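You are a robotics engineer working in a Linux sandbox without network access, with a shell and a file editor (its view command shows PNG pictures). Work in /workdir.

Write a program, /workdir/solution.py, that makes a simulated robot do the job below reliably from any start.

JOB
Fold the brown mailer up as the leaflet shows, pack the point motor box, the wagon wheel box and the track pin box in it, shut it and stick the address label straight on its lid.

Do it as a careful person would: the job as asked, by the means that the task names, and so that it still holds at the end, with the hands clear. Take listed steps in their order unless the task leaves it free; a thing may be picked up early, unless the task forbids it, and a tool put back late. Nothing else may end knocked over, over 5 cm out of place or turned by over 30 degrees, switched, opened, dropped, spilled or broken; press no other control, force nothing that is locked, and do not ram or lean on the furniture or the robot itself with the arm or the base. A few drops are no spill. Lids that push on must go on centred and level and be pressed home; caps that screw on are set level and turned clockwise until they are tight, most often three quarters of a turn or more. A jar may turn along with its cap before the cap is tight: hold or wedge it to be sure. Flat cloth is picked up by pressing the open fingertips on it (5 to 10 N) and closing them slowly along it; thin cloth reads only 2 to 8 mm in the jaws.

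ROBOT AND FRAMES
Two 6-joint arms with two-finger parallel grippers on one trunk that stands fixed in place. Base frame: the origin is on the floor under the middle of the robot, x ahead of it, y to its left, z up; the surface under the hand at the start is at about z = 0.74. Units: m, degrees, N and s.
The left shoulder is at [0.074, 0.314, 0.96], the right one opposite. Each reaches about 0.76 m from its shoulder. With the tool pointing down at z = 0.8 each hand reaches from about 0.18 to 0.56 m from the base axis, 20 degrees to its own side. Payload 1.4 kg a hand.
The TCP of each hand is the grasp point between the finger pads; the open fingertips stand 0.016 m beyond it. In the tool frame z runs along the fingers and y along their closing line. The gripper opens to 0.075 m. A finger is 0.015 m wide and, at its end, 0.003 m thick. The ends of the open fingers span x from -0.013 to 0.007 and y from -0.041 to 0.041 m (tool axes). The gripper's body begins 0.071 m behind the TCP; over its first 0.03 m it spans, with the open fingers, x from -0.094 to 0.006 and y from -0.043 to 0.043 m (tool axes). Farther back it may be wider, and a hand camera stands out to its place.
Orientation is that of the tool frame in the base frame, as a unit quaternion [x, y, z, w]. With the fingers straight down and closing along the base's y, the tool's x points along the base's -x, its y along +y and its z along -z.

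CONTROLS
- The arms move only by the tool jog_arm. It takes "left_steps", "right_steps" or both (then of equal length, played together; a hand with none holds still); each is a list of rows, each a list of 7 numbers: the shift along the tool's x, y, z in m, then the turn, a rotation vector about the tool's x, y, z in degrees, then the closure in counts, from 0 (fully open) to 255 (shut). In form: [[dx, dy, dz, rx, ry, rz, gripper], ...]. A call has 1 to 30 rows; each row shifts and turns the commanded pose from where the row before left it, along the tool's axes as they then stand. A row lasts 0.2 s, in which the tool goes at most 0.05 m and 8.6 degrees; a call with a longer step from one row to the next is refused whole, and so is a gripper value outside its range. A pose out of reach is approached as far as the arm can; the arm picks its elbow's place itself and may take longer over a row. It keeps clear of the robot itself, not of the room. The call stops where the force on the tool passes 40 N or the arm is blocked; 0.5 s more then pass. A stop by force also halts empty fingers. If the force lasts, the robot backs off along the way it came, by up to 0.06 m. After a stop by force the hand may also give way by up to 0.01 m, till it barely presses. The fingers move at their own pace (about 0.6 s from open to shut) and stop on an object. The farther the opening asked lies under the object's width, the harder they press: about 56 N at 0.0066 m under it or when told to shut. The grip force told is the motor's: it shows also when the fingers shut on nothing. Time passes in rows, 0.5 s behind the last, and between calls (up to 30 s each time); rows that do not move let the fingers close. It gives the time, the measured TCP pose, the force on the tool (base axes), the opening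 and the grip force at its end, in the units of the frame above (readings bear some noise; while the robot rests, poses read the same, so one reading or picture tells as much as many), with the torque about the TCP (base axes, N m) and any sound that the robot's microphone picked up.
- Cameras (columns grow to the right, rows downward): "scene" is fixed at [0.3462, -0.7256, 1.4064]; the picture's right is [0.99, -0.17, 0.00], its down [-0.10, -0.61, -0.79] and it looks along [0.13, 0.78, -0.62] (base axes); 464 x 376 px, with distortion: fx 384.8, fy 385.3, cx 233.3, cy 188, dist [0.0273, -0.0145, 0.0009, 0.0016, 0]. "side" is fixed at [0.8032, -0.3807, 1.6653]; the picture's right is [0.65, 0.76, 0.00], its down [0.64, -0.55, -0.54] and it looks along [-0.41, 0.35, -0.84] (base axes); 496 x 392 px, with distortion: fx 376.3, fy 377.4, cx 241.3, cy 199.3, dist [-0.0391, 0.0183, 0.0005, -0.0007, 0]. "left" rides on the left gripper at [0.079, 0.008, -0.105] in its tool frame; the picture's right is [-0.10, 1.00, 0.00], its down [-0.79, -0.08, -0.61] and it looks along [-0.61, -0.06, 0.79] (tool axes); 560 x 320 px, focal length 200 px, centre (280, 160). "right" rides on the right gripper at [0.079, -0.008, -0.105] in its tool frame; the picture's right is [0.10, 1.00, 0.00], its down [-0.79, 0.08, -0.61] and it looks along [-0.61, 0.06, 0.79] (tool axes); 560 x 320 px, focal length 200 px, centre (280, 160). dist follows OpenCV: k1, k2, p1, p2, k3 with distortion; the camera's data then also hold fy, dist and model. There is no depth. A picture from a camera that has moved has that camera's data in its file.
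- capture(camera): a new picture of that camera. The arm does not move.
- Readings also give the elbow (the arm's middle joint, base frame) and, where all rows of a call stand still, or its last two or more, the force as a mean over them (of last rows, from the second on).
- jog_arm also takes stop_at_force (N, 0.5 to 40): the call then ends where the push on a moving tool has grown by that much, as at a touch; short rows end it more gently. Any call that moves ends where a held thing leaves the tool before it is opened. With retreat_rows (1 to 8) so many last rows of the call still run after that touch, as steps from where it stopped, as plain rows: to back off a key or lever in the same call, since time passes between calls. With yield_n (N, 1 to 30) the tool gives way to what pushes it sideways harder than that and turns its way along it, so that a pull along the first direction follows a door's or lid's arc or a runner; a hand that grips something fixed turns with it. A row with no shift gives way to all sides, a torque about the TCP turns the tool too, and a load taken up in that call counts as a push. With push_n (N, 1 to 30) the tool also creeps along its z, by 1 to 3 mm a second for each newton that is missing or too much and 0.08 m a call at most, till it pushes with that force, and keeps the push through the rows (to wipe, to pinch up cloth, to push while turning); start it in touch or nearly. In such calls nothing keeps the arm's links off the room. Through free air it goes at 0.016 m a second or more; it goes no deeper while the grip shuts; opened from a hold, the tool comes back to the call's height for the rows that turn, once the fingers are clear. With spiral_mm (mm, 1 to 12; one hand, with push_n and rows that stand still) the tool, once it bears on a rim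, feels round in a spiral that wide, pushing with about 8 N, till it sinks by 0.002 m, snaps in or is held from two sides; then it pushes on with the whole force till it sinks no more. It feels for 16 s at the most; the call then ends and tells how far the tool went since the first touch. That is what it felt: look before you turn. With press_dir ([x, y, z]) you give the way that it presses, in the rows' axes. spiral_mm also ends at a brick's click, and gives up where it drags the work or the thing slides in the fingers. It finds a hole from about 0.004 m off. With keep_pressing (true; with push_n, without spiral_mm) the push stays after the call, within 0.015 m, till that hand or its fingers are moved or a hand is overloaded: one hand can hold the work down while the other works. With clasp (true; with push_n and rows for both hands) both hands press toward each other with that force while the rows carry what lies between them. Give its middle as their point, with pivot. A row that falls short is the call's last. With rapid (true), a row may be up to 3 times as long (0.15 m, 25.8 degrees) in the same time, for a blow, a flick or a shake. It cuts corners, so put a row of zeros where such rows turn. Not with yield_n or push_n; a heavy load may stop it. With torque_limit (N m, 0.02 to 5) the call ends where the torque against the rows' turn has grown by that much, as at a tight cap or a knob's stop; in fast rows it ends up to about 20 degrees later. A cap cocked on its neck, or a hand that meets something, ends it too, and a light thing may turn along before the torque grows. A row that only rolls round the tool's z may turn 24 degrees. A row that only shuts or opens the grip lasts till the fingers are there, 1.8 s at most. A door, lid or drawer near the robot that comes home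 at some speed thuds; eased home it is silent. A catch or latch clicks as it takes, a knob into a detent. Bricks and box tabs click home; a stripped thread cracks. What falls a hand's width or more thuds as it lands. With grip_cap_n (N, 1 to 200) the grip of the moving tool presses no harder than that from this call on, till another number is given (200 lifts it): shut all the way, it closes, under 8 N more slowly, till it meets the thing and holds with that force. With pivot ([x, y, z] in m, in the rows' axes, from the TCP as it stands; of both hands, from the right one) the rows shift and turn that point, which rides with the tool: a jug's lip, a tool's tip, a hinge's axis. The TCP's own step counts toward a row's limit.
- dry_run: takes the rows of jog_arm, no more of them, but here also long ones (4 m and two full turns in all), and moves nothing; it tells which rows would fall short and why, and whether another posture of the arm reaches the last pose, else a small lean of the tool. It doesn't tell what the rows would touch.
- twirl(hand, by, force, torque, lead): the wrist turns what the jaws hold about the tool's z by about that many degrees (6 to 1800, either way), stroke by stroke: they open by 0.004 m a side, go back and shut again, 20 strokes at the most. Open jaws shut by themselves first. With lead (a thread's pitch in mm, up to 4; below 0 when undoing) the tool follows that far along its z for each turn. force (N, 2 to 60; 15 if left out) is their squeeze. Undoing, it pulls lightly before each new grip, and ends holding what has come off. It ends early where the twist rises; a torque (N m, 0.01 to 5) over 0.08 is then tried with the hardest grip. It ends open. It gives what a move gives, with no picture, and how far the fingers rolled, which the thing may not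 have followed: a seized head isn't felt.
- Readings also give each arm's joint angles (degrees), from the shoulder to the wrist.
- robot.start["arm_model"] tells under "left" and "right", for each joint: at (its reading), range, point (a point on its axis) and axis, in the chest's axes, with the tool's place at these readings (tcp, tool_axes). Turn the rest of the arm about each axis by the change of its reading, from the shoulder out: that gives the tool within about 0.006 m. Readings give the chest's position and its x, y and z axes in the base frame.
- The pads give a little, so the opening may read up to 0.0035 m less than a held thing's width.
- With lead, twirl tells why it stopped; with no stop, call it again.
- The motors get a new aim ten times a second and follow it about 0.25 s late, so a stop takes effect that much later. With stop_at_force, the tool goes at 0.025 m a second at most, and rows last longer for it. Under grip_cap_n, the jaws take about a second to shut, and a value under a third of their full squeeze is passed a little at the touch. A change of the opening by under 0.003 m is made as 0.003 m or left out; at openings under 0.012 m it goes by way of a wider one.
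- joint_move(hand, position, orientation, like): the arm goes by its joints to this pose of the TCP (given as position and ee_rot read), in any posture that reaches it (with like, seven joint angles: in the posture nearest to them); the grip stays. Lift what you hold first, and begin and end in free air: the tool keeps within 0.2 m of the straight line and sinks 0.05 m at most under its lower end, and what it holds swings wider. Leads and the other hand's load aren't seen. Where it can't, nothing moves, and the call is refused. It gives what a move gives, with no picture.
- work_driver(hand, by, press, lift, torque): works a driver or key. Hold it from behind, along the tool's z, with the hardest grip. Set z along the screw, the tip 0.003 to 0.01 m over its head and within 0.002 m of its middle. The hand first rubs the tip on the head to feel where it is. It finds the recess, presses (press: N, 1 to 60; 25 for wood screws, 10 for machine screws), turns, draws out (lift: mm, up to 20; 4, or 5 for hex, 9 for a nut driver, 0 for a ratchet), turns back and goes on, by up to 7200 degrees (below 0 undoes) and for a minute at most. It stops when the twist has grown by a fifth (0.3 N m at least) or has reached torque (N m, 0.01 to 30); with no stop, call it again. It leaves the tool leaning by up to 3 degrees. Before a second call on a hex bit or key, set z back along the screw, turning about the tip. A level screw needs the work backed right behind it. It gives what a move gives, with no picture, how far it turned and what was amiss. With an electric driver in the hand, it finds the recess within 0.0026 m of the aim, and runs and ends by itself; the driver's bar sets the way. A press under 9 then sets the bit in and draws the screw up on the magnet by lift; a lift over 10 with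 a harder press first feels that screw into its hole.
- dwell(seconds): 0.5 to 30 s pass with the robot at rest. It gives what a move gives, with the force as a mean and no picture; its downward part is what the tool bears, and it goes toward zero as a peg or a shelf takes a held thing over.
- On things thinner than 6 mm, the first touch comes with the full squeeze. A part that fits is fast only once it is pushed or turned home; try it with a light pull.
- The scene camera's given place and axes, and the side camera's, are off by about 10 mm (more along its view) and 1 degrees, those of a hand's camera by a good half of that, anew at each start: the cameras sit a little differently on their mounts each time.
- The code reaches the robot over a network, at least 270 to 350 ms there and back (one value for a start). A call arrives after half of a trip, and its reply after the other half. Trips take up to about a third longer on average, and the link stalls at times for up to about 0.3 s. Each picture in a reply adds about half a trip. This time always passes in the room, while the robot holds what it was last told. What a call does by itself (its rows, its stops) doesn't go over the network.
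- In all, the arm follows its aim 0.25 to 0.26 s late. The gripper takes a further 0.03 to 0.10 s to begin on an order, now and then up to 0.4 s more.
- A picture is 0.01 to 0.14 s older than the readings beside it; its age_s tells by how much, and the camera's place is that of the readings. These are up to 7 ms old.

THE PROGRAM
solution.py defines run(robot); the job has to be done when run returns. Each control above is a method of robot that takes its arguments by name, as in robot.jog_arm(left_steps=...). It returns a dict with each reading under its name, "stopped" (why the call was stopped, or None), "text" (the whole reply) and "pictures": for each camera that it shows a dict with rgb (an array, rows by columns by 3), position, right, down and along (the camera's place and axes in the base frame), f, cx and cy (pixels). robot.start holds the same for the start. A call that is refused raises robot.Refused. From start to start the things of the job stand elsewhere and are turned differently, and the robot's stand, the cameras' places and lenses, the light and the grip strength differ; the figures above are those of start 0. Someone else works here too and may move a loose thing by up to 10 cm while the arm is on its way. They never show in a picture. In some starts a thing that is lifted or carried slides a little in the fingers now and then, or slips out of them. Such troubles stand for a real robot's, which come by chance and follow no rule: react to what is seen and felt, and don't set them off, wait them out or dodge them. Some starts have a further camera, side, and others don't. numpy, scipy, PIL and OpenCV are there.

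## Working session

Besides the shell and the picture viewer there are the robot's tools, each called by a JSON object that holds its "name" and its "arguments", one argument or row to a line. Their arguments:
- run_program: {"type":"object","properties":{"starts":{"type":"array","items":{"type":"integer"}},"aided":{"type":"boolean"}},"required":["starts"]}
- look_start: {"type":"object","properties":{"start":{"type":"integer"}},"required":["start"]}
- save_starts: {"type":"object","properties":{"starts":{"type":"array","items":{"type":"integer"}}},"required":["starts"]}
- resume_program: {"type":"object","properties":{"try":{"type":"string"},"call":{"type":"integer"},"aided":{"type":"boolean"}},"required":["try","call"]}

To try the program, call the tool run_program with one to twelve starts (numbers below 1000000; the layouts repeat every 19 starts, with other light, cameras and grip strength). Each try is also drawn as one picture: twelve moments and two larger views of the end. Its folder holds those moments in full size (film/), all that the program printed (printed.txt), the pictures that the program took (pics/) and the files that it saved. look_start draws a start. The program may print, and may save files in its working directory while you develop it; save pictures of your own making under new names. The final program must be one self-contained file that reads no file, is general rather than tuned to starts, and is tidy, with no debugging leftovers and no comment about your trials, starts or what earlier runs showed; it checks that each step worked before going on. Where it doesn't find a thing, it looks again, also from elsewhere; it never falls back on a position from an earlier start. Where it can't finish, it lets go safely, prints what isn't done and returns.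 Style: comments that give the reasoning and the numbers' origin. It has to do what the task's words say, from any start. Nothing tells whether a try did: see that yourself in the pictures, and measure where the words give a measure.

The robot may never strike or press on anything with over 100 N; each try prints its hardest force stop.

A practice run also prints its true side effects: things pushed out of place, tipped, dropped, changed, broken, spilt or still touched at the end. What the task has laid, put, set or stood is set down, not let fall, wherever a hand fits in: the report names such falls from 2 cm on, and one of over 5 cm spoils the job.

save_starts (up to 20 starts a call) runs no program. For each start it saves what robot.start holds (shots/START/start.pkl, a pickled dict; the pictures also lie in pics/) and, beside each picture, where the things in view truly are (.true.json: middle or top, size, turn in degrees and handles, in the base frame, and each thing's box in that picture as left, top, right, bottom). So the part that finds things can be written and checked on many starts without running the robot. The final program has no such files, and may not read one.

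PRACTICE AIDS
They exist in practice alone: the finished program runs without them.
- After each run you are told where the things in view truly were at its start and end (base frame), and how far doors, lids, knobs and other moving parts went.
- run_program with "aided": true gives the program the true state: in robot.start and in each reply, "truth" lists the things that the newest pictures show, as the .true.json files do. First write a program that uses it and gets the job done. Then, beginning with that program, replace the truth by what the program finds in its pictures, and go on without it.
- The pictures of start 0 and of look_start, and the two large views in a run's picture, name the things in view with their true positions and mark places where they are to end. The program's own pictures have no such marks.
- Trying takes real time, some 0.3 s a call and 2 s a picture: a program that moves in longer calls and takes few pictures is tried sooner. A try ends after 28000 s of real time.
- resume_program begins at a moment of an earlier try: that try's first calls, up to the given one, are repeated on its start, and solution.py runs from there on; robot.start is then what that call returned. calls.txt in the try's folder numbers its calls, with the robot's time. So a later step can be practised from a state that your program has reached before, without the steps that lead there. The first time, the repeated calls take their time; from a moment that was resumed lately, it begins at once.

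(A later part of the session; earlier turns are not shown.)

```bash
cd /workdir && cat src/f_job.py
```

```text
# ---------------------------------------------------------------- what is known, and the basic moves

SAG = 5.5       # degrees by which the back wall stands steeper when the floor is flat than when the blank is tipped
LOOKOUTS = ((420, 330, 0), (340, 200, -50), (330, 400, 50), (520, 250, -60), (400, 60, -75), (330, 120, -120))


class Job:
    """What is known of the table, and the moves that every step is made of."""

    def __init__(self, robot):
        self.rig = Rig(robot)
        self.arms = self.rig.arms
        self.mailer, self.tipped = None, False
        self.edge = 0.0             # the table reaches at least this near the robot
        self.boxes, self.label, self.board, self.leaflet = other_things()
        self.rests = {}
        self.busy = set()           # hands that hold the mailer and must stay

    @property
    def frame(self):
        return self.mailer.frame

    @property
    def angles(self):
        return self.mailer.angles

    def expect(self, angles):
        self.mailer = self.mailer.folded(angles)

    def obstacles(self):
        things = (*self.boxes, self.label, self.board, self.leaflet)
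        return {t.name: (t.solid, t.frame) for t in things if t.frame is not None}

    def world(self, mailer=None):
        return {**self.obstacles(), **(panels_of(mailer or self.lying(self.tipped)) if self.mailer else {})}

    def cameras(self, first=None):
        return list(dict.fromkeys([first or "scene", *self.rig.fixed, *HANDS]))

    # ---- looking

    def lying(self, tipped):
        """With its front up and its back not yet, the blank may tip back until the lid lies on the table."""
        return self.mailer.folded({"floor": self.angles["back"] - SAG, "back": 0}) if tipped else self.mailer

    def see(self, first=None, ranges=None, least=1, doubt=2.0):
        """Fit the mailer anew, taking one camera after another until its place and the angles with these ranges are certain.

        What a hand's camera shows of that arm's error becomes its trim, so that hand and mailer
        agree where they are about to meet.
        """
        ranges, cameras = ranges or {}, self.cameras(first)

        def measured(tipped, frame):
            wanted = {name: span for name, span in ranges.items() if not (tipped and name == "back")}
            return measure(views, Mailer(frame, self.lying(tipped).angles), wanted)

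        views = [self.rig.look(camera) for camera in cameras[:least - 1]]
        for camera in cameras[least - 1:]:
            views.append(self.rig.look(camera))
            fit = measured(self.tipped, self.frame)
            if fit.met > 70 and fit.share > 0.6 and all(fit.doubt[c] < doubt and lead > 10 for c, lead in fit.leads.items()):
                break
        else:
            for tipped in (False, True)[:1 + (self.angles["front"] > 30 and 20 < self.angles["back"] < 50)]:
                if fit.share < 0.7 and tipped != self.tipped:
                    fit = max(fit, measured(tipped, self.frame), key=lambda f: f.score)
                if fit.share < 0.55:    # it has been pushed, or someone has moved it
                    shape = self.lying(tipped)
                    moved = max((fit_mailer(views, Mailer(frame, shape.angles), (12, 12, 0, 0, 0, 5), only=~moved_by(ranges))
                                 for frame in mailer_thing(shape).places(views)), key=lambda f: f.score, default=fit)
                    fit = max(fit, measured(tipped, moved.frame), key=lambda f: f.score)
            if fit.share < 0.4 or fit.met < 60:
                raise Trouble("the mailer is not to be seen in the shape expected")
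        for view, found in zip(views, fit.cameras):
            if view.hand and view.hand not in self.busy:
                self.arms[view.hand].trim = found @ inverse(view.pose) @ self.arms[view.hand].trim
        self.mailer = Mailer(fit.frame, {**self.angles, **{c: fit.angles[c] for name in fit.leads for c in alike(name, 0)}})
        self.tipped = fit.angles["floor"] > 10
        if self.tipped:
            self.expect({"back": fit.angles["floor"] + SAG})
        return fit

    def spot(self, thing, hand, fixed=False):
        """Find a thing where it was, else anywhere; if need be, the hands go to look from other places."""
        views = [self.rig.look(camera) for camera in (self.rig.fixed if fixed else [hand])]
        if thing.frame is not None and thing.find(views, thing.frame, rise=0 if fixed else 2):
            return
        views = [self.rig.look(camera) for camera in self.cameras()]
        for spy, target in [(None, None)] + [(h, tool((x, y * SIDE[h], 920), (15, 0), facing * SIDE[h]))
                                              for h in (hand, other_hand(hand)) for x, y, facing in LOOKOUTS]:
            if spy and spy not in self.busy:
                q, miss = self.arms[spy].reach(target)
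                if miss > 10 or min(self.room(spy, q, OPEN).values()) < 15:
                    continue
                self.travel(spy, target, OPEN)
                views = [self.rig.look(camera) for camera in (spy, *self.rig.fixed)]
            if thing.find(views):
                return
        raise Trouble(f"the {thing.name} is nowhere to be seen")

    # ---- moving through free air

    def room(self, hand, q, opening):
        return Posture(self.arms[hand], q, opening).room(self.world(), Posture(self.arms[other_hand(hand)]))

    def travel(self, hand, target, opening=None, like=None):
        """Go round everything to a pose; the other hand makes way if it has to and is free to."""
        arm, other = self.arms[hand], other_hand(hand)
        opening = arm.grip if opening is None else opening
        if np.linalg.norm(gap(arm.true(arm.aim_q), target)) > 70:
            arm.trim = np.eye(4)
        goal, miss = arm.reach(target) if like is None else arm.solve(target, like)
        if miss > 15:
            raise Trouble(f"the {hand} hand cannot reach {np.round(target[:3, 3])}")
        for guard in (0, 12, 24):
            way = None
            if self.room(hand, goal, opening)["other arm"] > 70 or other in self.busy or self.parked(other):
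                way = route(arm, goal, max(opening, arm.grip), self.world(), Posture(self.arms[other]), guard)
            if way is None and other not in self.busy and not self.parked(other):
                self.park(other)
                continue
            if way is None:
                break
            stopped = self.rig.play({hand: self.rig.thin(arm, [(q, opening) for q in way])}, may_stop=True)
            if not stopped:
                return
            if "reach" not in stopped:
                raise Trouble(f"the {hand} arm was stopped on its way: {stopped}")
        raise Trouble(f"the {hand} hand finds no free way to {np.round(target[:3, 3])}")

    def rest(self, hand):
        """Where a hand waits: aside, facing the mailer, and hiding the least of it from the fixed cameras."""
        if hand not in self.rests:
            arm, k = self.arms[hand], SIDE[hand]
            eyes = np.array([View(self.rig.robot.start["pictures"][c]).told[:3, 3] for c in self.rig.fixed])[:, None, None]
            rays = unit(block(range(280, 560, 40), range(-180, 181, 60), [780])[:, None] - eyes)

            def hidden(T):
                balls, radii = arm.links(arm.reach(T)[0])
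                balls, radii = np.r_[balls, [carry(T, (-30, 0, -80))]], np.r_[radii, 70]
                return (np.linalg.norm(cross(rays, balls - eyes), axis=-1) < radii + 10).any(-1).mean()

            self.rests[hand] = min((tool((x, k * y, 950), (20 * cosd(facing), -20 * k * sind(facing)), -facing * k) for x, y, facing in
                                    ((320, 370, 65), (270, 470, 50), (200, 540, 30), (440, 400, 70))), key=lambda T: round(8 * hidden(T)))
        return self.rests[hand]

    def parked(self, hand):
        return np.linalg.norm(gap(self.arms[hand].now(), self.rest(hand))) < 50

    def park(self, *hands):
        for hand in hands or HANDS:
            if not self.parked(hand):
                self.travel(hand, self.rest(hand))

    def approach(self, hand, key, opening, like=None, thing=None, **looking):
        """Go to the pose that `key` gives for the mailer, or the thing, as it then is, and look again from there."""
        for _ in range(3):
            target = key()
            self.travel(hand, target, opening, like)
            if thing:
                self.spot(thing, hand)
            else:
                self.see(hand, **looking)
            if np.linalg.norm(gap(target, key())) < 12:
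                self.rig.go(hand, key(), slack=15)
                return self.rig.settle(hand)
        raise Trouble("it does not stay where it was seen")

    def rating(self, hand, keys, opening, ignore=(), enough=8.0, spare=12.0):
        """The least room, up to enough, that a hand has at these (pose, mailer); it counts against them if they are barely in reach."""
        arm = self.arms[hand]
        worst, q = enough, arm.reach(keys[0][0])[0]
        for target, mailer in keys:
            q, miss = arm.solve(target, q)
            farther = arm.solve(pose(spare * unit((target[:3, 3] - arm.points[0]) * (1, 1, 0))) @ target, q)[1]
            room = Posture(arm, q, opening).room(self.world(mailer))
            worst = min(worst, enough - miss - farther / 3 + 0.5, *(v for n, v in room.items() if not n.startswith(("fingers table", *ignore))))
        return worst

    def feasible(self, hand, options, opening, ignore=(), enough=8.0, spare=12.0):
        """The first of the options (value, keys) that has enough room, else the best."""
        rated = []
        for value, keys in options:
            rated.append((self.rating(hand, keys, opening, ignore, enough, spare), value))
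            if rated[-1][0] >= enough:
                break
        return max(rated, key=lambda r: r[0])[1]

    # ---- holding and letting go

    def hold(self, hand, spots, force, against, shapes=({},)):
        """Press the blank down with the shut fingertips, in a posture that leaves room for the other hand's poses."""
        arm, other, k = self.arms[hand], self.arms[other_hand(hand)], SIDE[hand]
        q = other.reach(against[0])[0]
        postures = [Posture(other, q := other.solve(T, q)[0], 50) for T in against]
        worlds = [self.world(self.mailer.folded(shape)) for shape in shapes]

        under = ["fingers table"] + ["fingers " + n for n, T in unfold({**self.angles, **shapes[0]}).items() if T[2, 2] > 0.999]

        def key(choice, z):
            inward, spot, forward, facing = choice
            return self.frame @ tool((*spot, z), (forward, -k * inward), -k * facing)

        def room(choice):
            q, miss = arm.reach(key(choice, 12))
            mine = Posture(arm, q, 0)
            rooms = [v + 12 * (n in under) for world in worlds for n, v in mine.room(world).items()]
            return min(20 - miss, *rooms, *(mine.from_arm(p) - 5 for p in postures))

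        rated = []
        for choice in product((12, 25, 40), spots, (5, -5, 15), (0, 30, 60, 90)):
            rated.append((room(choice), choice))
            if rated[-1][0] > 16:
                break
        choice = max(rated)[1]
        B_LOG("    hold", round(max(rated)[0]), choice)
        self.approach(hand, lambda: key(choice, 16 + self.tipped * (HALF_X + 10 - choice[1][0]) * 0.75), 0)
        self.busy.add(hand)
        self.tipped = False
        self.rig.touch(hand, key(choice, CARD + 1), force=force)

    def lift(self, *hands):
        for hand in hands:
            here = self.arms[hand].now()
            self.rig.go(hand, here, raised(here, 25), slack=30)
            self.busy.discard(hand)

    def release(self, hand, opening=16, distance=45):
        """Open the jaws and draw the fingers straight back."""
        self.rig.grasp(hand, opening, may_stop=True)
        self.rig.go(hand, withdrawn(self.arms[hand].true(self.arms[hand].aim_q), distance), slack=40)
        self.busy.discard(hand)

    def let_go(self):
        """After a mishap: free both hands and take them out of the way."""
        self.busy.clear()
        for hand, arm in self.arms.items():
            arm.load = None
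            if not self.parked(hand):
                self.rig.go(hand, (arm.now(), min(arm.opening + 14, OPEN)), may_stop=True, slack=40)
                here = arm.now()

                def room(way):
                    return sum(min(self.room(hand, arm.solve(pose(t * way) @ here, arm.q)[0], arm.grip).values()) for t in (0.3, 0.6, 1))

                ways = [45 * unit(a * UP - b * here[:3, 2] + (c, 0, 0)) for a, b, c in ((0.3, 1, 0), (1, 1, 0), (1, 0, 0), (1, 0, 0.7))]
                self.rig.go(hand, pose(max(ways, key=room)) @ here, speed=60, may_stop=True, slack=60)
        self.park()

    def insist(self, what, act, check, tries=4):
        """Act until the check says that it has worked."""
        upset = False
        for attempt in range(tries + 1):
            try:
                if upset:
                    self.let_go()
                if attempt and check():
                    return
                upset = False
                if attempt < tries:
                    act()
            except (Trouble, self.rig.robot.Refused) as trouble:
                print(f"{what}: {trouble}")
                upset = True
        raise Defeat(what)

    # ---- where to work

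    def station(self, nominal, leeway, shapes=({},), hands=(), front=45.0):
        """A frame near the nominal (x, y, yaw) at which the mailer's shapes and these hand poses (in its frame) clear its neighbours.

        The table must reach `front` mm nearer than its middle. Where the mailer will do as it lies, that is the answer.
        """
        outlines = [np.vstack([carry(T, SLABS[n].points[::3]) for n, T in unfold({**self.angles, **s}).items()]) for s in ({}, *shapes)]
        grips = [carry(T, solid.points[::3]) for T, opening in hands for solid in hand_solids(opening)]
        points, here = np.vstack(outlines + grips), np.r_[self.frame[:2, 3], yaw_of(self.frame)]

        def crowding(place, points, margin):
            return sum(max(margin - solid.distance(carry(inverse(T) @ level(*place), points)).min(), 0) ** 2
                       for solid, T in (*self.obstacles().values(), (STAND, np.eye(4)))) / 9

        def cost(place):
            on_the_way = sum(crowding(here + t * (place - here), outlines[0], 6) for t in (0.3, 0.65))
            return ((((place - nominal) / leeway) ** 2).sum() + crowding(place, points, 16) + on_the_way
                    + max(self.edge + front - place[0], 0) ** 2 / 16)

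        moves = block(*[(-1, 0, 1)] * 3) * leeway
        place = min([here, *(nominal + 1.5 * moves)], key=cost)
        for scale in (1, 1, 0.5, 0.5, 0.25, 0.25):
            place = min(place + scale * moves, key=cost)
        return self.frame if cost(here) < cost(place) + 1.5 else level(*place)


# ---------------------------------------------------------------- the survey

# Postures from which a hand looks at the blank: shift from the anchor, lean and facing (all for
# the left hand), and opening. They differ in every joint, so that each joint's error shows.
SIGHTS = (((0, 0, 170), (15, -15), -20, 75), ((-20, 50, 110), (0, 0), 0, 0), ((0, 150, 90), (5, -48), 0, 75),
          ((-10, 60, 110), (45, -10), 10, 75), ((40, -30, 110), (30, -10), 30, 0), ((0, 20, 100), (15, -15), -80, 75),
          ((-60, 0, 130), (20, 5), -120, 0), ((60, 40, 90), (35, -25), -40, 75))


def find_neighbours(job, views):
    """Find what lies round the mailer, so that it can be kept clear of."""
    views = [masked(view, job.mailer, PANELS) for view in views]
    for thing in (job.label, job.leaflet, *job.boxes, job.board):
        thing.find(views, least=0.3)


def survey(job):
    """Find the flat blank, and learn from it how the arms and cameras truly stand."""
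    rig = job.rig
    job.park("left", "right")
    for _ in range(3):
        views = [rig.look(c) for c in job.cameras()]
        blank = mailer_thing(Mailer(np.eye(4)))
        if not blank.find(views, least=0.3):
            continue
        job.mailer = Mailer(blank.frame)
        job.label.find(views, least=0.2)
        job.leaflet.find(views)
        sights = [sight(view, job.mailer) for view in views]
        anchor = np.clip(job.frame[:3, 3], (350, -30, TABLE), (400, 30, TABLE))
        for hand, k in SIDE.items():
            for (x, y, z), lean, facing, opening in SIGHTS:
                target = tool(anchor + (x, k * y, z), (lean[0], k * lean[1]), k * facing)
                q, miss = job.arms[hand].reach(target)
                if miss < 10 and min(job.room(hand, q, opening).values()) > 20:
                    job.travel(hand, target, opening)
                    sights.append(sight(rig.look(hand), job.mailer))
            job.park(hand)
        # The sightings fit together only if the blank has lain still meanwhile.
        again = sight(rig.look("scene"), job.mailer)
        if not sights[0] or not again or np.linalg.norm(inverse(again[1])[:3, 3] - inverse(sights[0][1])[:3, 3]) > 3:
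            continue
        sights = [s for s in sights if s]
        if all(sum(s[0].hand == hand for s in sights) >= 4 for hand in HANDS):
            job.mailer = Mailer(calibrate(rig, sights, job.frame))
            for view, seen, _ in sights:
                view.pose = job.frame @ seen
            find_neighbours(job, [s[0] for s in sights])
            # The blank lay with its nearest corner no more than about 20 mm over the table's edge.
            job.edge = min(carry(T, SLABS[n].points)[:, 0].min() for n, T in zip(PANELS, job.mailer.panels)) + 20
            return
    raise Trouble("the flat blank was not seen well enough")
```

```bash
cd /workdir && cat src/g_tray.py
```

```text
# ---------------------------------------------------------------- folding the tray

FINGERS_ON_CARD = tuple("fingers " + name for name in PANELS)


def shift_mailer(job, choose, move):
    """Bring the mailer to the place that `choose` picks, by the given way of moving it."""
    def check():
        job.see()
        return np.linalg.norm(gap(job.frame, choose()) * (1, 1, 1, 1, 1, 3)) < 9

    if choose() is not job.frame:
        job.insist("moving the mailer", lambda: move(job, choose()), check)


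def slide(job, goal):
    """Move the blank by fingertips pressed on its side walls, which still lie flat.

    A fingertip grips card only a little better than card grips the table. So one hand drives and
    presses hard; the other is only a light pivot, for as long as the blank has to turn.
    """
    spots = {hand: (0, 128 * k, 0) for hand, k in SIDE.items()}
    pivot, driver = sorted(HANDS, key=lambda h: np.linalg.norm(carry(goal, spots[h]) - carry(job.frame, spots[h])))
    rig, arm = job.rig, job.arms[driver]

    def turned():
        return about(carry(job.frame, spots[pivot]), UP, gap(job.frame, goal)[5]) @ job.frame

    def press(hand, force, frames):
        k = SIDE[hand]
        keys = [tool((x, k * 128, 0), (forward, -12 * k), -facing * k)
                for x, forward, facing in product((0, 20, -20, 40), (12, 0, -10, 25), (0, 40, 80, 110))]
        mailers = [Mailer(frame, job.angles) for frame in frames]
        key = job.feasible(hand, [(T, [(raised(m.frame @ T, 16), m) for m in mailers]) for T in keys], 0)
        job.approach(hand, lambda: raised(job.frame @ key, 16), 0)
        job.busy.add(hand)
        rig.touch(hand, raised(job.frame @ key, CARD + 1), force=force)

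    def drive(target):
        """The soft wrist trails by up to 30 mm and digs in or eases off as it does: hence short, watched steps."""
        for _ in range(10):
            tip = carry(arm.now(), TIP)
            on_card = carry(inverse(job.frame), tip)
            way = carry(target(), on_card) - tip
            if np.linalg.norm(way) < 4 or not covers(driver + " outer", on_card[None, :2], 3)[0]:
                return
            share = min(1, 28 / np.linalg.norm(way))
            rig.go(driver, pose(share * way + np.clip((arm.force[2] - 14) / 3, -2.5, 5) * UP) @ arm.true(arm.aim_q), speed=50, slack=20)
            job.mailer = Mailer(between(job.frame, target(), 0.7 * share), job.angles)
            job.see()

    turning = abs(gap(job.frame, goal)[5]) > 1.5
    if turning:
        press(pivot, 5, [job.frame])
    press(driver, 14, [job.frame, turned(), goal])
    if turning:
        drive(turned)
        job.lift(pivot)
    drive(lambda: goal)
    job.lift(driver)


class Flap:
    """A panel that is raised off the table: a frame on its crease, the side (y) that it lies to, and its width."""

    def __init__(self, job, name, hand, x, y, yaw, side, width):
        self.job, self.name, self.hand, self.side, self.width = job, name, hand, side, width
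        self.on_mailer = level(x, y, yaw, 0)

    @property
    def crease(self):
        return self.job.frame @ self.on_mailer

    def key(self, out, z, lean, pitch, on):
        """The hand across the crease, leaning outward, with its point `on` so far out and up."""
        return self.crease @ fork((0, self.side * out, z), -self.side * lean, pitch, 0, on)


def nip(job, flap, pitches=(0, 7, 14), top=31.0):
    """Give a flat flap its first few degrees.

    No finger gets under card that lies on the table. So one fingertip stands hard on the crease,
    the other is squeezed against the cut edge, and the hand rocks about the first.
    """
    rig, hand, k, r = job.rig, flap.hand, flap.side, flap.width
    arm, opening = job.arms[hand], min(r + 3, OPEN)
    outer, inner = TIP + (0, k * opening / 2, 0), TIP - (0, k * (opening / 2 + 1.5), 0)
    pitch = job.feasible(hand, [(p, [(flap.key(r, 2, a, p, outer), job.mailer) for a in (6, -top)]) for p in pitches],
                         int(opening), FINGERS_ON_CARD, spare=25)
    edge = np.array([np.interp(pitch, (0, 3), (0, 5)), 0, 0])       # pitched, the tip stands on its corner

    job.approach(hand, lambda: flap.key(r + 6, 12, 6, pitch, outer), opening)
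    rig.touch(hand, flap.key(r + 6, 0, 6, pitch, outer + edge), outer + edge)
    rig.go(hand, flap.key(r + 6, 0.5, 6, pitch, outer + edge), flap.key(r - 1.5, 0.5, 6, pitch, outer + edge), speed=20, on=outer)
    stance = flap.key(r - 1, 0, np.degrees(CARD / opening), pitch, outer + edge)
    rig.go(hand, arm.pressing(stance, -8 * UP, TIP), arm.pressing(stance, -24 * UP, 0.8 * inner + 0.2 * outer), speed=25)
    for less in (6, 9, 12, 15):     # beyond about 8 N the inner tip would slip
        rig.grasp(hand, opening - less)
        if arm.squeeze > 4.5:
            break

    def rocked(angle):
        T = about(carry(stance, inner), flap.crease[:3, 0], k * angle) @ stance
        return arm.pressing(T, -np.interp(angle, (0, 14), (24, 14)) * UP, inner)

    rig.go(hand, *map(rocked, np.linspace(0, top, 4)[1:]), speed=25, on=inner, slack=25, may_stop=True)
    rig.go(hand, rocked(0.4 * top), speed=25, on=inner, slack=25, may_stop=True)
    rig.grasp(hand, min(opening + 4, OPEN))
    here, away = arm.now(), k * flap.crease[:3, 1]
    rig.go(hand, here, pose(4 * away + 6 * UP) @ here, pose(6 * away + 25 * UP) @ here, speed=40, slack=25)
    job.see(hand, {flap.name: (-1, 20)}, least=2, doubt=1.2)


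def fold_key(flap, angle, top, opening, lean, pitches):
    """The hand whose outer pad carries the flap at this angle, on the way from where it rests to `top`."""
    r = flap.width
    depth = np.clip((r * sind(flap.job.angles[flap.name]) - 1) / cosd(lean), 6, 14)
    # At first the flap's edge rests on the pad; once the flap is steeper than the finger, the tip bears on its face.
    steep = angle > 90 - lean
    out = r - np.interp(angle, (90 - lean, 110 - lean), (depth, max(depth, 13))) if steep else r
    return flap.key(out * cosd(angle) + CARD / 2 * sind(angle), out * sind(angle) + CARD / 2 * (1 - cosd(angle)),
                    np.interp(angle, (90 - lean, max(top, 100)), (lean, 0)), np.interp(angle, (15, 85), pitches),
                    TIP + (0, flap.side * opening / 2, 0 if steep else -depth))


def fold(job, flap, top, spots, opening, force, pitches=(0, 0)):
    """Get a finger under a flap that stands off the table, and bend it over to `top`; the other hand holds the blank down."""
    rig, hand, k, arm = job.rig, flap.hand, flap.side, job.arms[flap.hand]
    pad, rest = TIP + (0, k * opening / 2, 0), job.angles[flap.name]
    angles = np.linspace(max(rest, np.degrees(5.8 / flap.width)), top, 2 + int((top - rest) / 14))

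    def outside(lean, out, up):
        return pose(k * out * flap.crease[:3, 1] + up * UP) @ fold_key(flap, angles[0], top, opening, lean, pitches)

    def pushed(angle, force):
        """Low down, 1.5 N more keep the pad against the edge, which it lifts by friction."""
        push = (0, -k * (force * sind(angle) + 1.5 * cosd(angle) * (angle < 60)), force * cosd(angle))
        return arm.pressing(key(angle), flap.crease[:3, :3] @ push, pad)

    def key(angle):
        return fold_key(flap, angle, top, opening, lean, pitches)

    pitches = job.feasible(hand, [(p, [(fold_key(flap, top, top, opening, 28, p), job.mailer.folded({flap.name: top}))])
                                  for p in np.add.outer((0, 8, 16), pitches)], opening, FINGERS_ON_CARD)
    lean = job.feasible(hand, [(a, [(outside(a, 14, 0), job.mailer)]) for a in (28, 24, 20, 15)], opening, FINGERS_ON_CARD)
    job.hold(other_hand(hand), spots, 23, [key(a) for a in angles[::-3]], [{flap.name: a} for a in angles[::-3]])
    job.approach(hand, lambda: outside(lean, 14, 12), opening)
    rig.go(hand, outside(lean, 10, 0), speed=50, on=pad)
    rig.settle(hand)
    rig.go(hand, outside(lean, -1.5, 0), speed=50, on=pad)
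    rig.go(hand, *(pushed(a, force * min(1, 0.5 + (a - rest) / 60)) for a in angles[1:]), speed=60, on=pad)
    if top > 130:       # now a degree is a mm, so the blank's slip and the wrist's give are taken out
        job.expect({flap.name: top - 8})
        job.see(other_hand(hand))
        for _ in range(3):
            rig.go(hand, pose(carry(key(top), pad) - carry(arm.now(), pad)) @ arm.true(arm.aim_q), speed=30, on=pad)
    rig.go(hand, *(pushed(a, 0) for a in np.linspace(top, kept(top) - 15, 5)), speed=80, on=pad)
    job.expect({flap.name: kept(top)})
    rig.go(hand, pose(5 * k * flap.crease[:3, 1] + 40 * UP) @ arm.true(arm.aim_q), slack=20)
    job.lift(other_hand(hand))


def kept(peak):
    """The angle that this card keeps after a crease has been bent to `peak`; the rest springs back."""
    return 0.6 * (peak - 12)


def stand_up(job, flap, wanted, least, others=(), **how):
    """Nip and overbend a flat flap until it stands by itself at about the wanted angle."""
    name, tops = flap.name, [10 + wanted / 0.6]

    def act():
        if job.angles[name] < 4:
            nip(job, flap)
        if job.angles[name] > wanted - 25:     # it has fallen short; it must not go too far either
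            tops.append(min(tops[-1] + min((wanted - job.angles[name]) / 0.6, 7), 172))
        if job.angles[name] >= 4:
            fold(job, flap, tops[-1], **how)

    def check():
        job.see(flap.hand, {name: (0, 106), **dict.fromkeys(others, (-50, 6))}, least=3 if others else 2, doubt=2.5)
        return job.angles[name] >= least

    job.insist(f"folding the {name} panel", act, check, 6)


def ear_flap(job, hand):
    return Flap(job, hand + " back ear", hand, 87, SIDE[hand] * EAR_Y, 0, SIDE[hand], 52.1)


def ear_key(job, back, pitch, at=(95, 36)):
    """The right hand on the upright right back ear, by which the back wall is turned."""
    ear = unfold({"back": back, "right back ear": 90})["right back ear"]
    return job.frame @ fork(carry(ear, (at[0], -EAR_Y - at[1], CARD / 2)), 0, pitch, 0, (3, 0, 7))


def stroke(job, peak, at=(95, 36), pitches=range(55, 20, -3)):
    """Pinch the ear and pitch the hand with it: the grip is rigid, so the wall turns and the floor stays down.

    The wall gets as near to `peak` as the hand's pitch allows. Returns the poses by the wall's angle, and that angle.
    """
    rig, start = job.rig, job.angles["back"]

    def pitch(angle, choices):
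        options = [(p, [(withdrawn(ear_key(job, angle, p, at), d), job.mailer.folded({"back": angle})) for d in (0, 10)]) for p in choices]
        return job.feasible("right", options, 10, ("fingers right back ear", "fingers back", "fingers right outer"), 5, 0)

    last = pitch(peak, pitches)
    first = pitch(start, np.arange(max(last - peak + start, -24), last + 4, 3))
    peak = min(peak, start + last - first)

    def key(angle):
        return ear_key(job, angle, first + angle - start, at)

    job.approach("right", lambda: withdrawn(key(start), 35), 22, ranges={"back": (start - 6, start + 6)} if start else {})
    start = job.angles["back"]
    rig.go("right", key(start))
    rig.settle("right")
    rig.pinch("right", 0.8, 4.5)
    job.busy.add("right")
    rig.go("right", *(raised(key(a), -1) for a in np.linspace(start, peak, 8)[1:]), speed=50)
    job.expect({"back": peak})
    return key, peak


def raise_back(job):
    """Bend the back wall until it rests at over 33 degrees: less, and the lid's weight would tip the blank."""
    peaks = [0]

    def act():
        if job.angles["back"] > 20 and job.frame[0, 3] < 325:      # the raised lid now clears the leaflet
            shift_mailer(job, lambda: job.station((345, 0, 0), (10, 50, 7)), slide)
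        key, peak = stroke(job, 97)
        peaks.append(peak)
        rest = 24 + 0.48 * (peak - 59)      # less than card keeps, for the lid hangs on it
        job.rig.go("right", *(raised(key(a), -1) for a in np.linspace(peak, rest, 5)[1:]), speed=50)
        job.expect({"back": rest})
        job.release("right", 16, 35)

    def check():
        job.see("right", {"back": (0, 48)}, least=2, doubt=1)
        return job.angles["back"] > (33 if peaks[-1] > 94 else 38)

    job.insist("raising the back wall", act, check, 6)


def raise_front(job):
    """First up, with the floor held down close to the crease; then over, with the holding hand out of the wall's way."""
    hand = "left" if job.frame[1, 3] > -5 else "right"
    k, how = SIDE[hand], {"opening": 30, "force": 4, "pitches": (10, 40)}
    stand_up(job, Flap(job, "front", hand, -HALF_X, 35 * k, -90 * k, -k, 72.6), 55, 35,
             spots=[(x, -k * y) for y in (35, 50) for x in (-15, -5, 5)], **how)
    stand_up(job, Flap(job, "front", hand, -HALF_X, -20 * k, -90 * k, -k, 72.6), 88.5, 86.5, [h + " front ear" for h in HANDS],
             spots=[(x, -k * y) for y in (110, 130) for x in (25, 10, 40)], **how)


def front_ear_key(job, hand, angle, out=37.0):
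    """From above on a front ear, with the camera toward its crease, so that the last joint turns it."""
    k = SIDE[hand]
    ear = job.mailer.folded({hand + " front ear": angle}).panel(hand + " front ear")
    return ear @ astride((-HALF_X - 47, k * (EAR_Y + out), CARD / 2), (1, 0, 0), (0, -k, 0))


def turn_front_ear(job, hand):
    rig, name, k = job.rig, hand + " front ear", SIDE[hand]

    def key(angle):
        return front_ear_key(job, hand, angle)

    def act():
        # The wrist does not turn as far back as the ear stands, so the closing jaws first gather the ear in.
        options = [(a, [(key(a), job.mailer)]) for a in max(job.angles[name], 0) + np.arange(0, 45, 4)]
        first, top = 4 + job.feasible(hand, options, 12, FINGERS_ON_CARD), 162

        def over():
            return pose(carry(front_ear_key(job, hand, job.angles[name], 34), TIP) - carry(key(first), TIP)) @ key(first)

        if other_hand(hand) not in job.busy:
            job.hold(other_hand(hand), [(0, -k * 130), (-15, -k * 150)], 16, [key(a) for a in (first, 60, 110, 140, top)],
                     [{}, {"back": 90}])
        job.approach(hand, lambda: withdrawn(over(), 45), 50, ranges={name: (job.angles[name] - 20, job.angles[name] + 20)}, doubt=4)
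        rig.go(hand, over(), (key(first), 12), speed=50)
        rig.pinch(hand, 0.8, 4.5)
        rig.go(hand, *map(key, np.linspace(first, top, 13)[1:]))
        rig.wait(1)
        rig.go(hand, *map(key, np.linspace(top, 90, 7)[1:]))
        job.expect({name: 90})
        job.release(hand)

    def check():
        job.see(hand, {"front": (76, 100), name: (-50, 110)}, least=2)
        return job.angles[name] > 82

    job.insist(f"turning the {name} in", act, check)


def drag(job, goal):
    """Move the mailer by its upright front wall."""
    def grip(hand, pitch):
        k = SIDE[hand]
        return hand, lambda m: m.panel("front") @ astride((-HALF_X - 48, 24 * k, CARD / 2), (cosd(pitch), -k * sind(pitch), 0), (0, k, 0))

    hand = HANDS[int(job.frame[1, 3] + goal[1, 3] < -60)]
    ends = (job.mailer, Mailer(goal, job.angles))
    key = job.feasible(hand, [(k, [(withdrawn(k(m), d), m) for m in ends for d in (0, 45)])
                              for _, k in (grip(hand, pitch) for pitch in (0, 15, 30, -15))], 30, FINGERS_ON_CARD)
    job.lift(*job.busy)
    job.see()
    if job.tipped:
        job.hold(other_hand(hand), [(20, -SIDE[hand] * 140)], 10, [key(job.mailer)])
    job.approach(hand, lambda: withdrawn(key(job.mailer), 45), 30)
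    job.rig.go(hand, key(job.mailer))
    job.rig.pinch(hand, 0.8, 4.5)
    job.lift(*job.busy)
    carry_along(job, hand, lambda: key(job.mailer), goal)
    job.release(hand, 20)


def carry_along(job, hand, key, goal):
    keys, start = [], job.frame
    for t in (0.25, 0.5, 0.75, 1):
        job.mailer = Mailer(between(start, goal, t), job.angles)
        keys.append(key())
    job.rig.go(hand, *keys, speed=70)
    job.rig.settle(hand, 1.5)


def fold_ends(job):
    """Front and back walls up and the four ears in."""
    nips = [(ear_flap(job, hand).key(58, 0, 28, 0, TIP + (0, k * 27, 0)), 55) for hand, k in SIDE.items()]
    nips = [(inverse(job.frame) @ T, w) for T, w in nips]
    shift_mailer(job, lambda: job.station((345, 0, 0), (18, 40, 7), hands=nips), slide)
    for hand, k in SIDE.items():
        stand_up(job, ear_flap(job, hand), 90, 82, spots=[(90, -k * 45), (40, -k * 50), (30, -k * 125)], opening=50, force=2)
    yield "ears"
    raise_back(job)
    shift_mailer(job, lambda: job.station((430, 0, 0), (12, 45, 7), [{"back": 33}], front=138), slide)
    yield "back"
    raise_front(job)
    yield "front"
    shift_mailer(job, lambda: side_station(job, "left", -10), drag)
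    turn_front_ear(job, "left")
    job.lift("right")
    turn_front_ear(job, "right")    # the left hand stays, for now the blank would tip
    yield "twisted"
```

```bash
cd /workdir && cat src/c_mailer.py src/h_sides.py src/i_pack.py
```

```text
# ---------------------------------------------------------------- the mailer

# The mailer's frame lies on the table under the middle of its floor: x runs from the front wall
# to the lid, y to the left. The blank's measures are taken from pictures of it lying flat.
CARD = 3.0
HALF_X, HALF_Y = 56.5, 93.3         # the floor, crease to crease
WALL = 73.2                         # height of a wall, crease to crease
EAR_Y, LID_Y, LID = 90.0, 82.0, 110.0
TOP = 76.0                          # height of the shut lid's upper face
STRIP, INNER = 6.8, 71.0            # the top and the inner leaf of a side wall


def mirrored(half):
    return half + [(x, -y) for x, y in half[::-1]]


def blank():
    """Panels as name: (parent, point on the crease, crease axis, convex outline), parents first.

    Floor and back wall share a crease that always lies on the table, so both count their angle from the table.
    """
    mid, back, top = CARD / 2, HALF_X + WALL, HALF_Y + WALL
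    panels = {"floor": (None, (HALF_X, 0, 0), (0, 1, 0), mirrored([(-HALF_X, HALF_Y), (HALF_X, HALF_Y)])),
              "front": ("floor", (-HALF_X, 0, mid), (0, 1, 0), mirrored([(-129.1, EAR_Y), (-HALF_X, EAR_Y)])),
              "back": (None, (HALF_X, 0, mid), (0, -1, 0), mirrored([(HALF_X, EAR_Y), (back, EAR_Y)])),
              "lid": ("back", (back, 0, mid), (0, -1, 0), mirrored([(back, LID_Y), (back + LID, LID_Y)])),
              "tuck": ("lid", (back + LID, 0, mid), (0, -1, 0),
                       mirrored([(back + LID, 77.4), (290, 77.4), (302.6, 72.3), (307.9, 59.5)]))}
    ear = [(60.5, EAR_Y), (60.5, 142.1), (111.5, 142.1), (126.3, 118), (127.3, EAR_Y)]
    wing = [(133, LID_Y), (138, 100), (151, 121.5), (165, 134.5), (181, 146), (211, 146), (234, LID_Y)]
    for hand, s in SIDE.items():
        for name, parent, y, outline in (
                ("front ear", "front", EAR_Y, [(-x, y) for x, y in ear]),
                ("back ear", "back", EAR_Y, ear),
                ("outer", "floor", HALF_Y, [(-58, HALF_Y), (-58, top), (58, top), (58, HALF_Y)]),
                ("top", hand + " outer", top, [(-53, top), (-53, top + STRIP), (53, top + STRIP), (53, top)]),
                ("inner", hand + " top", top + STRIP, [(-52.7, top + STRIP), (-51.8, top + STRIP + INNER),
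                                                       (51.8, top + STRIP + INNER), (52.7, top + STRIP)]),
                ("wing", "lid", LID_Y, wing)):
            panels[f"{hand} {name}"] = (parent, (0, s * y, mid), (s, 0, 0), [(a, s * b) for a, b in outline])
    # Outlines run anticlockwise, so that an edge's outward normal lies to its right.
    return {n: (p, np.array(c, float), a,
                cv2.convexHull(np.array(o, np.float32))[:, 0].astype(float)) for n, (p, c, a, o) in panels.items()}


PANELS = blank()
CREASES = list(PANELS)
SLABS = {n: Solid([np.array([(*p, z) for p in panel[3] for z in (0, CARD)])]) for n, panel in PANELS.items()}


def unfold(angles):
    """Pose of every panel in the mailer's frame, from a dict of crease angles (flat where none is given)."""
    poses = {}
    for name, (parent, point, axis, _) in PANELS.items():
        poses[name] = poses.get(parent, np.eye(4)) @ about(point, axis, angles.get(name, 0.0))
    return poses


# ---------------------------------------------------------------- the double side walls

def side_angles(hand, outer, roll):
    """A side wall with its outer leaf at `outer`, and its two upper creases bent by `roll` in all."""
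    return {hand + " outer": outer, hand + " top": roll / 2, hand + " inner": roll / 2}


def on_leaf(hand, angles, x, r, z=0.0):
    """A point of a side wall's inner leaf, r from its crease and z over its underside, in the mailer's frame."""
    return carry(unfold(angles)[hand + " inner"], (x, SIDE[hand] * (HALF_Y + WALL + STRIP + r), z))


def leaf_flap(job, hand):
    """The inner leaf is taken near its front end, where the hand's body clears the upright lid."""
    return Flap(job, hand + " inner", hand, -36, SIDE[hand] * (HALF_Y + WALL + STRIP), 0, SIDE[hand], INNER)


def scoop_key(hand, point, depth=0.0):
    """The hand, 30 mm open and leaning outward, with its outer pad so deep under a point of the mailer's frame."""
    k = SIDE[hand]
    return fork(point, -32 * k, 0, 0, TIP + (0, 15 * k, -depth))


def lift_side(job, hand, x=-15):
    """Scoop the nipped leaf up, pinch it and stand the whole wall up once, so that a finger will get behind it."""
    rig, k = job.rig, SIDE[hand]
    edge = on_leaf(hand, job.angles, x, INNER)

    def beside(out, up=0):
        return job.frame @ scoop_key(hand, (x, edge[1] + k * out, max(edge[2] - 10, 1.5) + up))

    def held(outer, roll, pitch=24):
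        point = on_leaf(hand, side_angles(hand, outer, roll), x, INNER - 20, CARD / 2)
        return job.frame @ fork(point, -k * (90 - outer - roll), pitch)

    job.approach(hand, lambda: beside(13, 12), 30)
    rig.go(hand, beside(9), speed=50)
    rig.settle(hand)
    way = [(on_leaf(hand, side_angles(hand, outer, roll), x, INNER), depth) for outer, roll, depth in ((0, 16, 9), (3, 26, 11), (6, 38, 15))]
    rig.go(hand, beside(-5), *(job.frame @ scoop_key(hand, *step) for step in way if step[0][2] > edge[2]), held(10, 48, 0), speed=50)
    rig.grasp(hand, 0)
    rig.go(hand, held(20, 42, 5), held(40, 30, 12), held(60, 24), held(75, 20), held(90, 16), speed=70, slack=15)
    rig.go(hand, held(75, 18), held(60, 20), held(48, 22), speed=80)
    job.expect(side_angles(hand, 42, 21))
    job.release(hand, 25, 35)
    job.see(hand, {hand + " outer": (0, 60), hand + " top": (0, 30)}, least=2)


# The inner fingertip's way as it rolls a side wall in: the outer leaf's angle, the roll, the hand's
# lean outward, and how far from its crease the inner leaf is pushed.
ROLL = ((27, 14, 48, 30), (45, 20, 50, 26), (65, 22, 50, 26), (85, 25, 50, 30), (90, 30, 50, 45), (90, 35, 48, 58),
        (90, 55, 38, 62), (90, 75, 26, 64), (90, 95, 16, 65), (90, 115, 12, 66), (90, 135, 8, 66), (90, 150, 4, 66),
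        (90, 165, 0, 64), (90, 173, 0, 61), (90, 180, 0, 59))


def roll_key(hand, outer, roll, lean, r):
    """Pose and opening; toward the end the outer finger backs the outer leaf, so that the jaws' forces cancel."""
    k = SIDE[hand]
    point = on_leaf(hand, side_angles(hand, outer, roll), -13, r, -1 if roll > 60 else -3)
    opening = min(OPEN, (95.5 - k * point[1]) / cosd(lean)) if roll > 80 else np.interp(outer, (27, 65), (45, OPEN))
    return fork(point, -k * lean, 25, 0, TIP - (0, k * opening / 2, 0)), opening


def roll_side(job, hand):
    rig = job.rig

    def key(step, out=0):
        T, opening = roll_key(hand, *step)
        return job.frame @ pose((0, SIDE[hand] * out, 0)) @ T, opening

    job.approach(hand, lambda: key(ROLL[0], 25)[0], 45)
    rig.go(hand, *map(key, ROLL[:10]), speed=60)
    job.expect(side_angles(hand, 90, 115))
    rig.go(hand, *map(key, ROLL[10:12]), speed=50)
    rig.go(hand, *map(key, ROLL[12:]), speed=20)
    rig.grasp(hand, 7, may_stop=True)
    job.expect(side_angles(hand, 90, 180))
    rig.grasp(hand, 16, may_stop=True)


def wall_key(job, hand, z=40, x=-13, pitch=25, on=TIP):
    """Astride a finished side wall."""
    return job.frame @ fork((x, SIDE[hand] * 89.9, z), 0, pitch, 0, on)


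def grip_wall(job, hand):
    job.approach(hand, lambda: wall_key(job, hand, 95), 24)
    job.rig.go(hand, wall_key(job, hand))
    job.rig.settle(hand)
    job.rig.pinch(hand, 5, 13)
    job.busy.add(hand)


def leave_wall(job, hand):
    job.rig.grasp(hand, 20, may_stop=True)
    job.rig.go(hand, wall_key(job, hand, 100), slack=20)
    job.busy.discard(hand)


def move_tray(job, goal):
    grip_wall(job, "left")
    carry_along(job, "left", lambda: wall_key(job, "left"), goal)
    leave_wall(job, "left")


def hold_back_up(job):
    """Hold the back wall upright to within a degree or so: leaning in, it would bar the inner leaves' way."""
    if "left" not in job.busy:
        job.hold("left", [(0, 130), (-15, 150)], 10, [ear_key(job, job.angles["back"], 0), ear_key(job, 90, 49)], [{}, {"back": 90}])
    key, angle = stroke(job, 91, (110, 28), (49, 46, 52, 55, 43))
    job.lift("left")
    for _ in range(3):
        job.see(ranges={"back": (70, 97)}, least=2, doubt=0.8)
        if abs(job.angles["back"] - 89.7) < 1:
            break
        angle += np.clip(89.7 - job.angles["back"], -8, 8)
        job.rig.go("right", raised(key(angle), -1), speed=30, slack=15)
    if abs(job.angles["back"] - 89.7) > 3:
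        raise Trouble("the back wall does not stand upright")


def seat_wall(job, hand):
    """Press a side wall down until its tabs are home in the floor.

    The palm bears on the wall's top, while the nearly shut fingers keep the inner leaf over its slots.
    """
    rig = job.rig

    def key(z):
        return wall_key(job, hand, z, 22, 40, TIP + (3, 0, 16))

    rig.go(hand, key(16), speed=50)
    rig.settle(hand)
    rig.grasp(hand, 9)
    rig.go(hand, key(4), speed=30)
    rig.bear(hand, 21)
    job.expect(side_angles(hand, 90, 180))
    rig.go(hand, key(12), (key(14), 24), may_stop=True)
    rig.go(hand, (key(25), 30), key(90), may_stop=True)


def fold_side(job, hand, steady):
    """Roll a side wall in over the ears; `steady` has the other hand take its hold."""
    outer, top, inner = side_angles(hand, 0, 0)

    def act():
        if other_hand(hand) not in job.busy:
            steady()
        if job.angles[outer] + job.angles[top] + job.angles[inner] < 5:
            nip(job, leaf_flap(job, hand))
        if job.angles[outer] < 28 and job.angles[top] + job.angles[inner] >= 5:
            lift_side(job, hand)
        if job.angles[outer] >= 28:
            roll_side(job, hand)
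            seat_wall(job, hand)

    def check():
        """A wall whose tabs are not home springs open."""
        held = "right" in job.busy or hand == "right"
        job.see(hand, {**({} if held else {"back": (28, 94)}), outer: (0, 94), top: (0, 96)}, least=2)
        return job.angles[outer] > 84 and job.angles[top] > 82

    job.insist(f"rolling the {hand} side wall in", act, check)
    job.expect(side_angles(hand, 90, 180))


def side_station(job, hand, y):
    """Close to the robot, where a hand can lean outward, and with room beside the wall for it."""
    k = SIDE[hand]
    hands = [(scoop_key(hand, (-15, 257 * k, 1.5)), 30), (pose((0, 25 * k, 0)) @ roll_key(hand, *ROLL[0])[0], 45),
             (inverse(job.frame) @ leaf_flap(job, hand).key(INNER, 12, 6, 0, TIP + (0, 37 * k, 0)), 75)]
    return job.station((360, y, 0), (14, 60, 5), [{"back": 90}], hands)


def fold_sides(job):
    def hold_back():
        shift_mailer(job, lambda: side_station(job, "left", -10), drag)
        hold_back_up(job)

    def hold_left():
        grip_wall(job, "left")
        if "right" in job.busy:
            job.release("right")
        job.park("right")
        carry_along(job, "left", lambda: wall_key(job, "left"), side_station(job, "right", 10))

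    fold_side(job, "left", hold_back)
    yield "left"
    fold_side(job, "right", hold_left)
    if "left" in job.busy:
        leave_wall(job, "left")
    yield "tray"


# ---------------------------------------------------------------- packing

CORNER = np.array([8.0, 0.0, 16.0])     # the fingertip's lowest corner when the hand is pitched forward


def box_grips(job, box, base):
    """Ways to carry a box, the plainest first: (pick pose on the box's top, pose in the mailer, width between the jaws).

    The fingers end 2.5 mm above the box's underside, so that it can be set on a wider one.
    """
    length, width, height = box.size
    sides = [(a, length, width) for a in (0, 180)] + [(a, width, length) for a in (90, 270) if length < OPEN - 12]

    @cache
    def laid(pitch, along, across):
        grips = [(fork((off, 0, 2.5), 0, pitch, 0, CORNER), level(min(48.5 - along / 2, 18), 0, facing, base))
                 for facing in (0, -12) for off in (0, 10, 20, -10) if abs(off) < along / 2 - 9]
        return max(((job.rating("left", [(job.frame @ raised(place @ grip, up), job.mailer) for up in (0, 90 - base)], across + 12,
                                tuple("fingers " + n for n in ("floor", *(b.name for b in job.boxes))), 6), grip, place)
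                    for grip, place in grips), key=lambda r: r[0])

    # Jaws that close askew turn the light box straight; that serves where the arm is at full stretch.
    for skew, (yaw, along, across), pitch in product((0, 14, -14, 26, -26), sides, (34, 40, 28, 46, 20)):
        room, grip, place = laid(pitch, along, across)
        if not skew or across < 55:
            yield room, level(0, 0, yaw + skew, -height) @ grip, place, grip, across, min(across + 22 + abs(skew) // 3, OPEN)


def take_box(job, box, base):
    """Pick a box up; returns its place in the mailer and the hand's pose on its underside."""
    rig, arm = job.rig, job.arms["left"]
    for _ in range(3):
        before, rated = box.frame, []
        for room, key, *rest in box_grips(job, box, base):
            if not rated or room > max(r[0] for r in rated):
                keys = [(raised(box.frame @ key, up), job.mailer) for up in (0, 55)]
                rated.append((min(room, job.rating("left", keys, rest[-1], ("fingers board", "fingers " + box.name), 6)), key, *rest))
                if rated[-1][0] >= 6:
                    break
        room, key, place, grip, across, opening = max(rated, key=lambda r: r[0])
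        B_LOG("    grip", round(room), box.name, yaw_of(key) - 180, key[2, 2], across)
        job.approach("left", lambda: raised(box.frame @ key, 55), opening, thing=box)
        if np.linalg.norm(gap(before, box.frame)) < 25:
            break
    rig.go("left", raised(box.frame @ key, 20), slack=12)
    rig.settle("left")
    job.spot(box, "left")
    rig.go("left", raised(box.frame @ key, 7), speed=50, slack=12)
    rig.settle("left")
    under = raised(box.frame @ key, -2.5)       # the open fingertips feel what the box lies on
    rig.touch("left", under, CORNER, 5)
    rig.go("left", box.frame @ key, speed=25, slack=12)
    rig.pinch("left", across - 5, across + 3)
    return place, grip, across


def put_box(job, box, place, grip, across):
    rig, arm, height = job.rig, job.arms["left"], box.size[2]
    turned = level(0, 0, 0 if across == box.size[1] else 90, height)
    arm.load, box.frame = (box.solid, inverse(grip) @ turned), None
    rig.go("left", raised(arm.true(arm.aim_q), 45), slack=20)
    job.approach("left", lambda: raised(job.frame @ place @ grip, 95 - place[2, 3]), 0)
    if arm.opening < across - 5:
        raise Trouble("it has slipped out of the fingers")
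    # It may have slid in the fingers; the hand's camera shows by how much.
    held = arm.now() @ arm.load[1]
    if box.find([rig.look("left")], held, rise=2):
        B_LOG("    slid", 0, gap(held, box.frame)[[0, 1, 2, 5]], box.quality)
        grip = grip @ inverse(arm.now()) @ pose(np.clip(held[:3, 3] - box.frame[:3, 3], -15, 15)) @ arm.now()
    box.frame = None
    for up, speed in ((86 - place[2, 3], 120), (12, 120), (-1, 30)):
        rig.go("left", raised(job.frame @ place @ grip, up), speed=speed)
        if up > 0:
            rig.settle("left")
    arm.load, box.frame = None, job.frame @ place @ turned
    rig.grasp("left", min(across + 12, OPEN))
    rig.go("left", raised(job.frame @ place @ grip, 90 - place[2, 3]))


def pack_box(job, box, base):
    def act():
        job.spot(box, "left", fixed=True)
        put_box(job, box, *take_box(job, box, base))

    def check():
        job.approach("left", lambda: job.frame @ tool((-20, 45, 150), (10, -10), -75), OPEN)
        job.spot(box, "left")
        return (abs(carry(inverse(job.frame), box.frame[:3, 3]) - (0, 0, 35)) < (40, 70, 30)).all()

    job.insist(f"packing the {box.name}", act, check)
    job.boxes.remove(box)


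def pack(job):
    """The hand is too wide to lay the boxes side by side; stacked, the largest lowest, they stay 20 mm under the lid."""
    job.park("right")
    shift_mailer(job, lambda: closing_station(job), move_tray)
    base = CARD
    for box in job.boxes[:]:
        pack_box(job, box, base)
        base += box.size[2]
        yield box.name.split()[1]
```

```bash
cd /workdir && ./mk "survey(job); yield 'cal'
yield from fold_ends(job)
H.SPY={'seat_wall'}
yield from fold_sides(job)
yield from pack(job)
yield from close(job)
yield from stick_label(job)" && cat solution.py && cat sl pv.py ed.py && nproc
```

```text
import os; os.environ['OPENBLAS_NUM_THREADS']='1'
import sys; sys.path.insert(0,'/workdir')
import h as H
from h import *
cv2.setNumThreads(1)
def body(job):
    survey(job); yield 'cal'
    yield from fold_ends(job)
    H.SPY={'seat_wall'}
    yield from fold_sides(job)
    yield from pack(job)
    yield from close(job)
    yield from stick_label(job)
def run(robot): runner(robot,body)
#!/bin/bash
# sl RUN [n] [start] [grep -v pattern]
for d in /workdir/runs/$(printf %03d $((10#$1)))_start${3:-*}; do echo "== $(basename $d)"; grep -Ev '^ *[~^]|^  File "(/workdir/h|sol)|^    [a-z]|^Traceback|^res' $d/log.txt | grep -Ev "${4:-ZZZZ}" | uniq -f1 | sed 's/\. / /g; s/\.\]/]/g; s/  */ /g; s/\[ /[/g; s/-0\b/0/g' | cut -c1-150 | tail -${2:-30}; done
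"""pv RUN_DIR n1,n2,... [camera] [cols]: first picture of that camera at or after each call"""
import sys
from h import *
ims=[]
for spec in sys.argv[1].split('+'):
    d,ns=spec.split(':'); vs=[r[2] for r in records('runs/'+d.replace('_','_start')) if r[0]=='view']
    for n in ns.split(','):
        cam={'s':'scene','d':'side','l':'left','r':'right'}[n[-1]]; v=next((v for v in vs if v.n>=int(n[:-1]) and v.name==cam),None) or next((v for v in vs if v.n>=int(n[:-1])),vs[-1])
        im=bright(v); im=im[::-1,::-1].copy() if v.hand else im; cv2.putText(im,f'{d} {v.n}',(5,15),0,.5,(0,0,255),1); ims.append(im)
sheet(ims,int(sys.argv[2]) if len(sys.argv)>2 else 3)
def sub(f,*pairs):
    f='/workdir/src/'+f if '/' not in f else f; s=open(f).read()
    for a,b in zip(pairs[::2],pairs[1::2]):
        assert s.count(a)==1,(f,s.count(a),a); s=s.replace(a,b)
    open(f,'w').write(s)
def cut(f,a,b,new):
    f='/workdir/src/'+f if '/' not in f else f; s=open(f).read(); assert s.count(a)==1,(s.count(a),a); i=s.index(a); k=s.index(b,i+1) if b else len(s)
    open(f,'w').write(s[:i]+new+s[k:])
2
```

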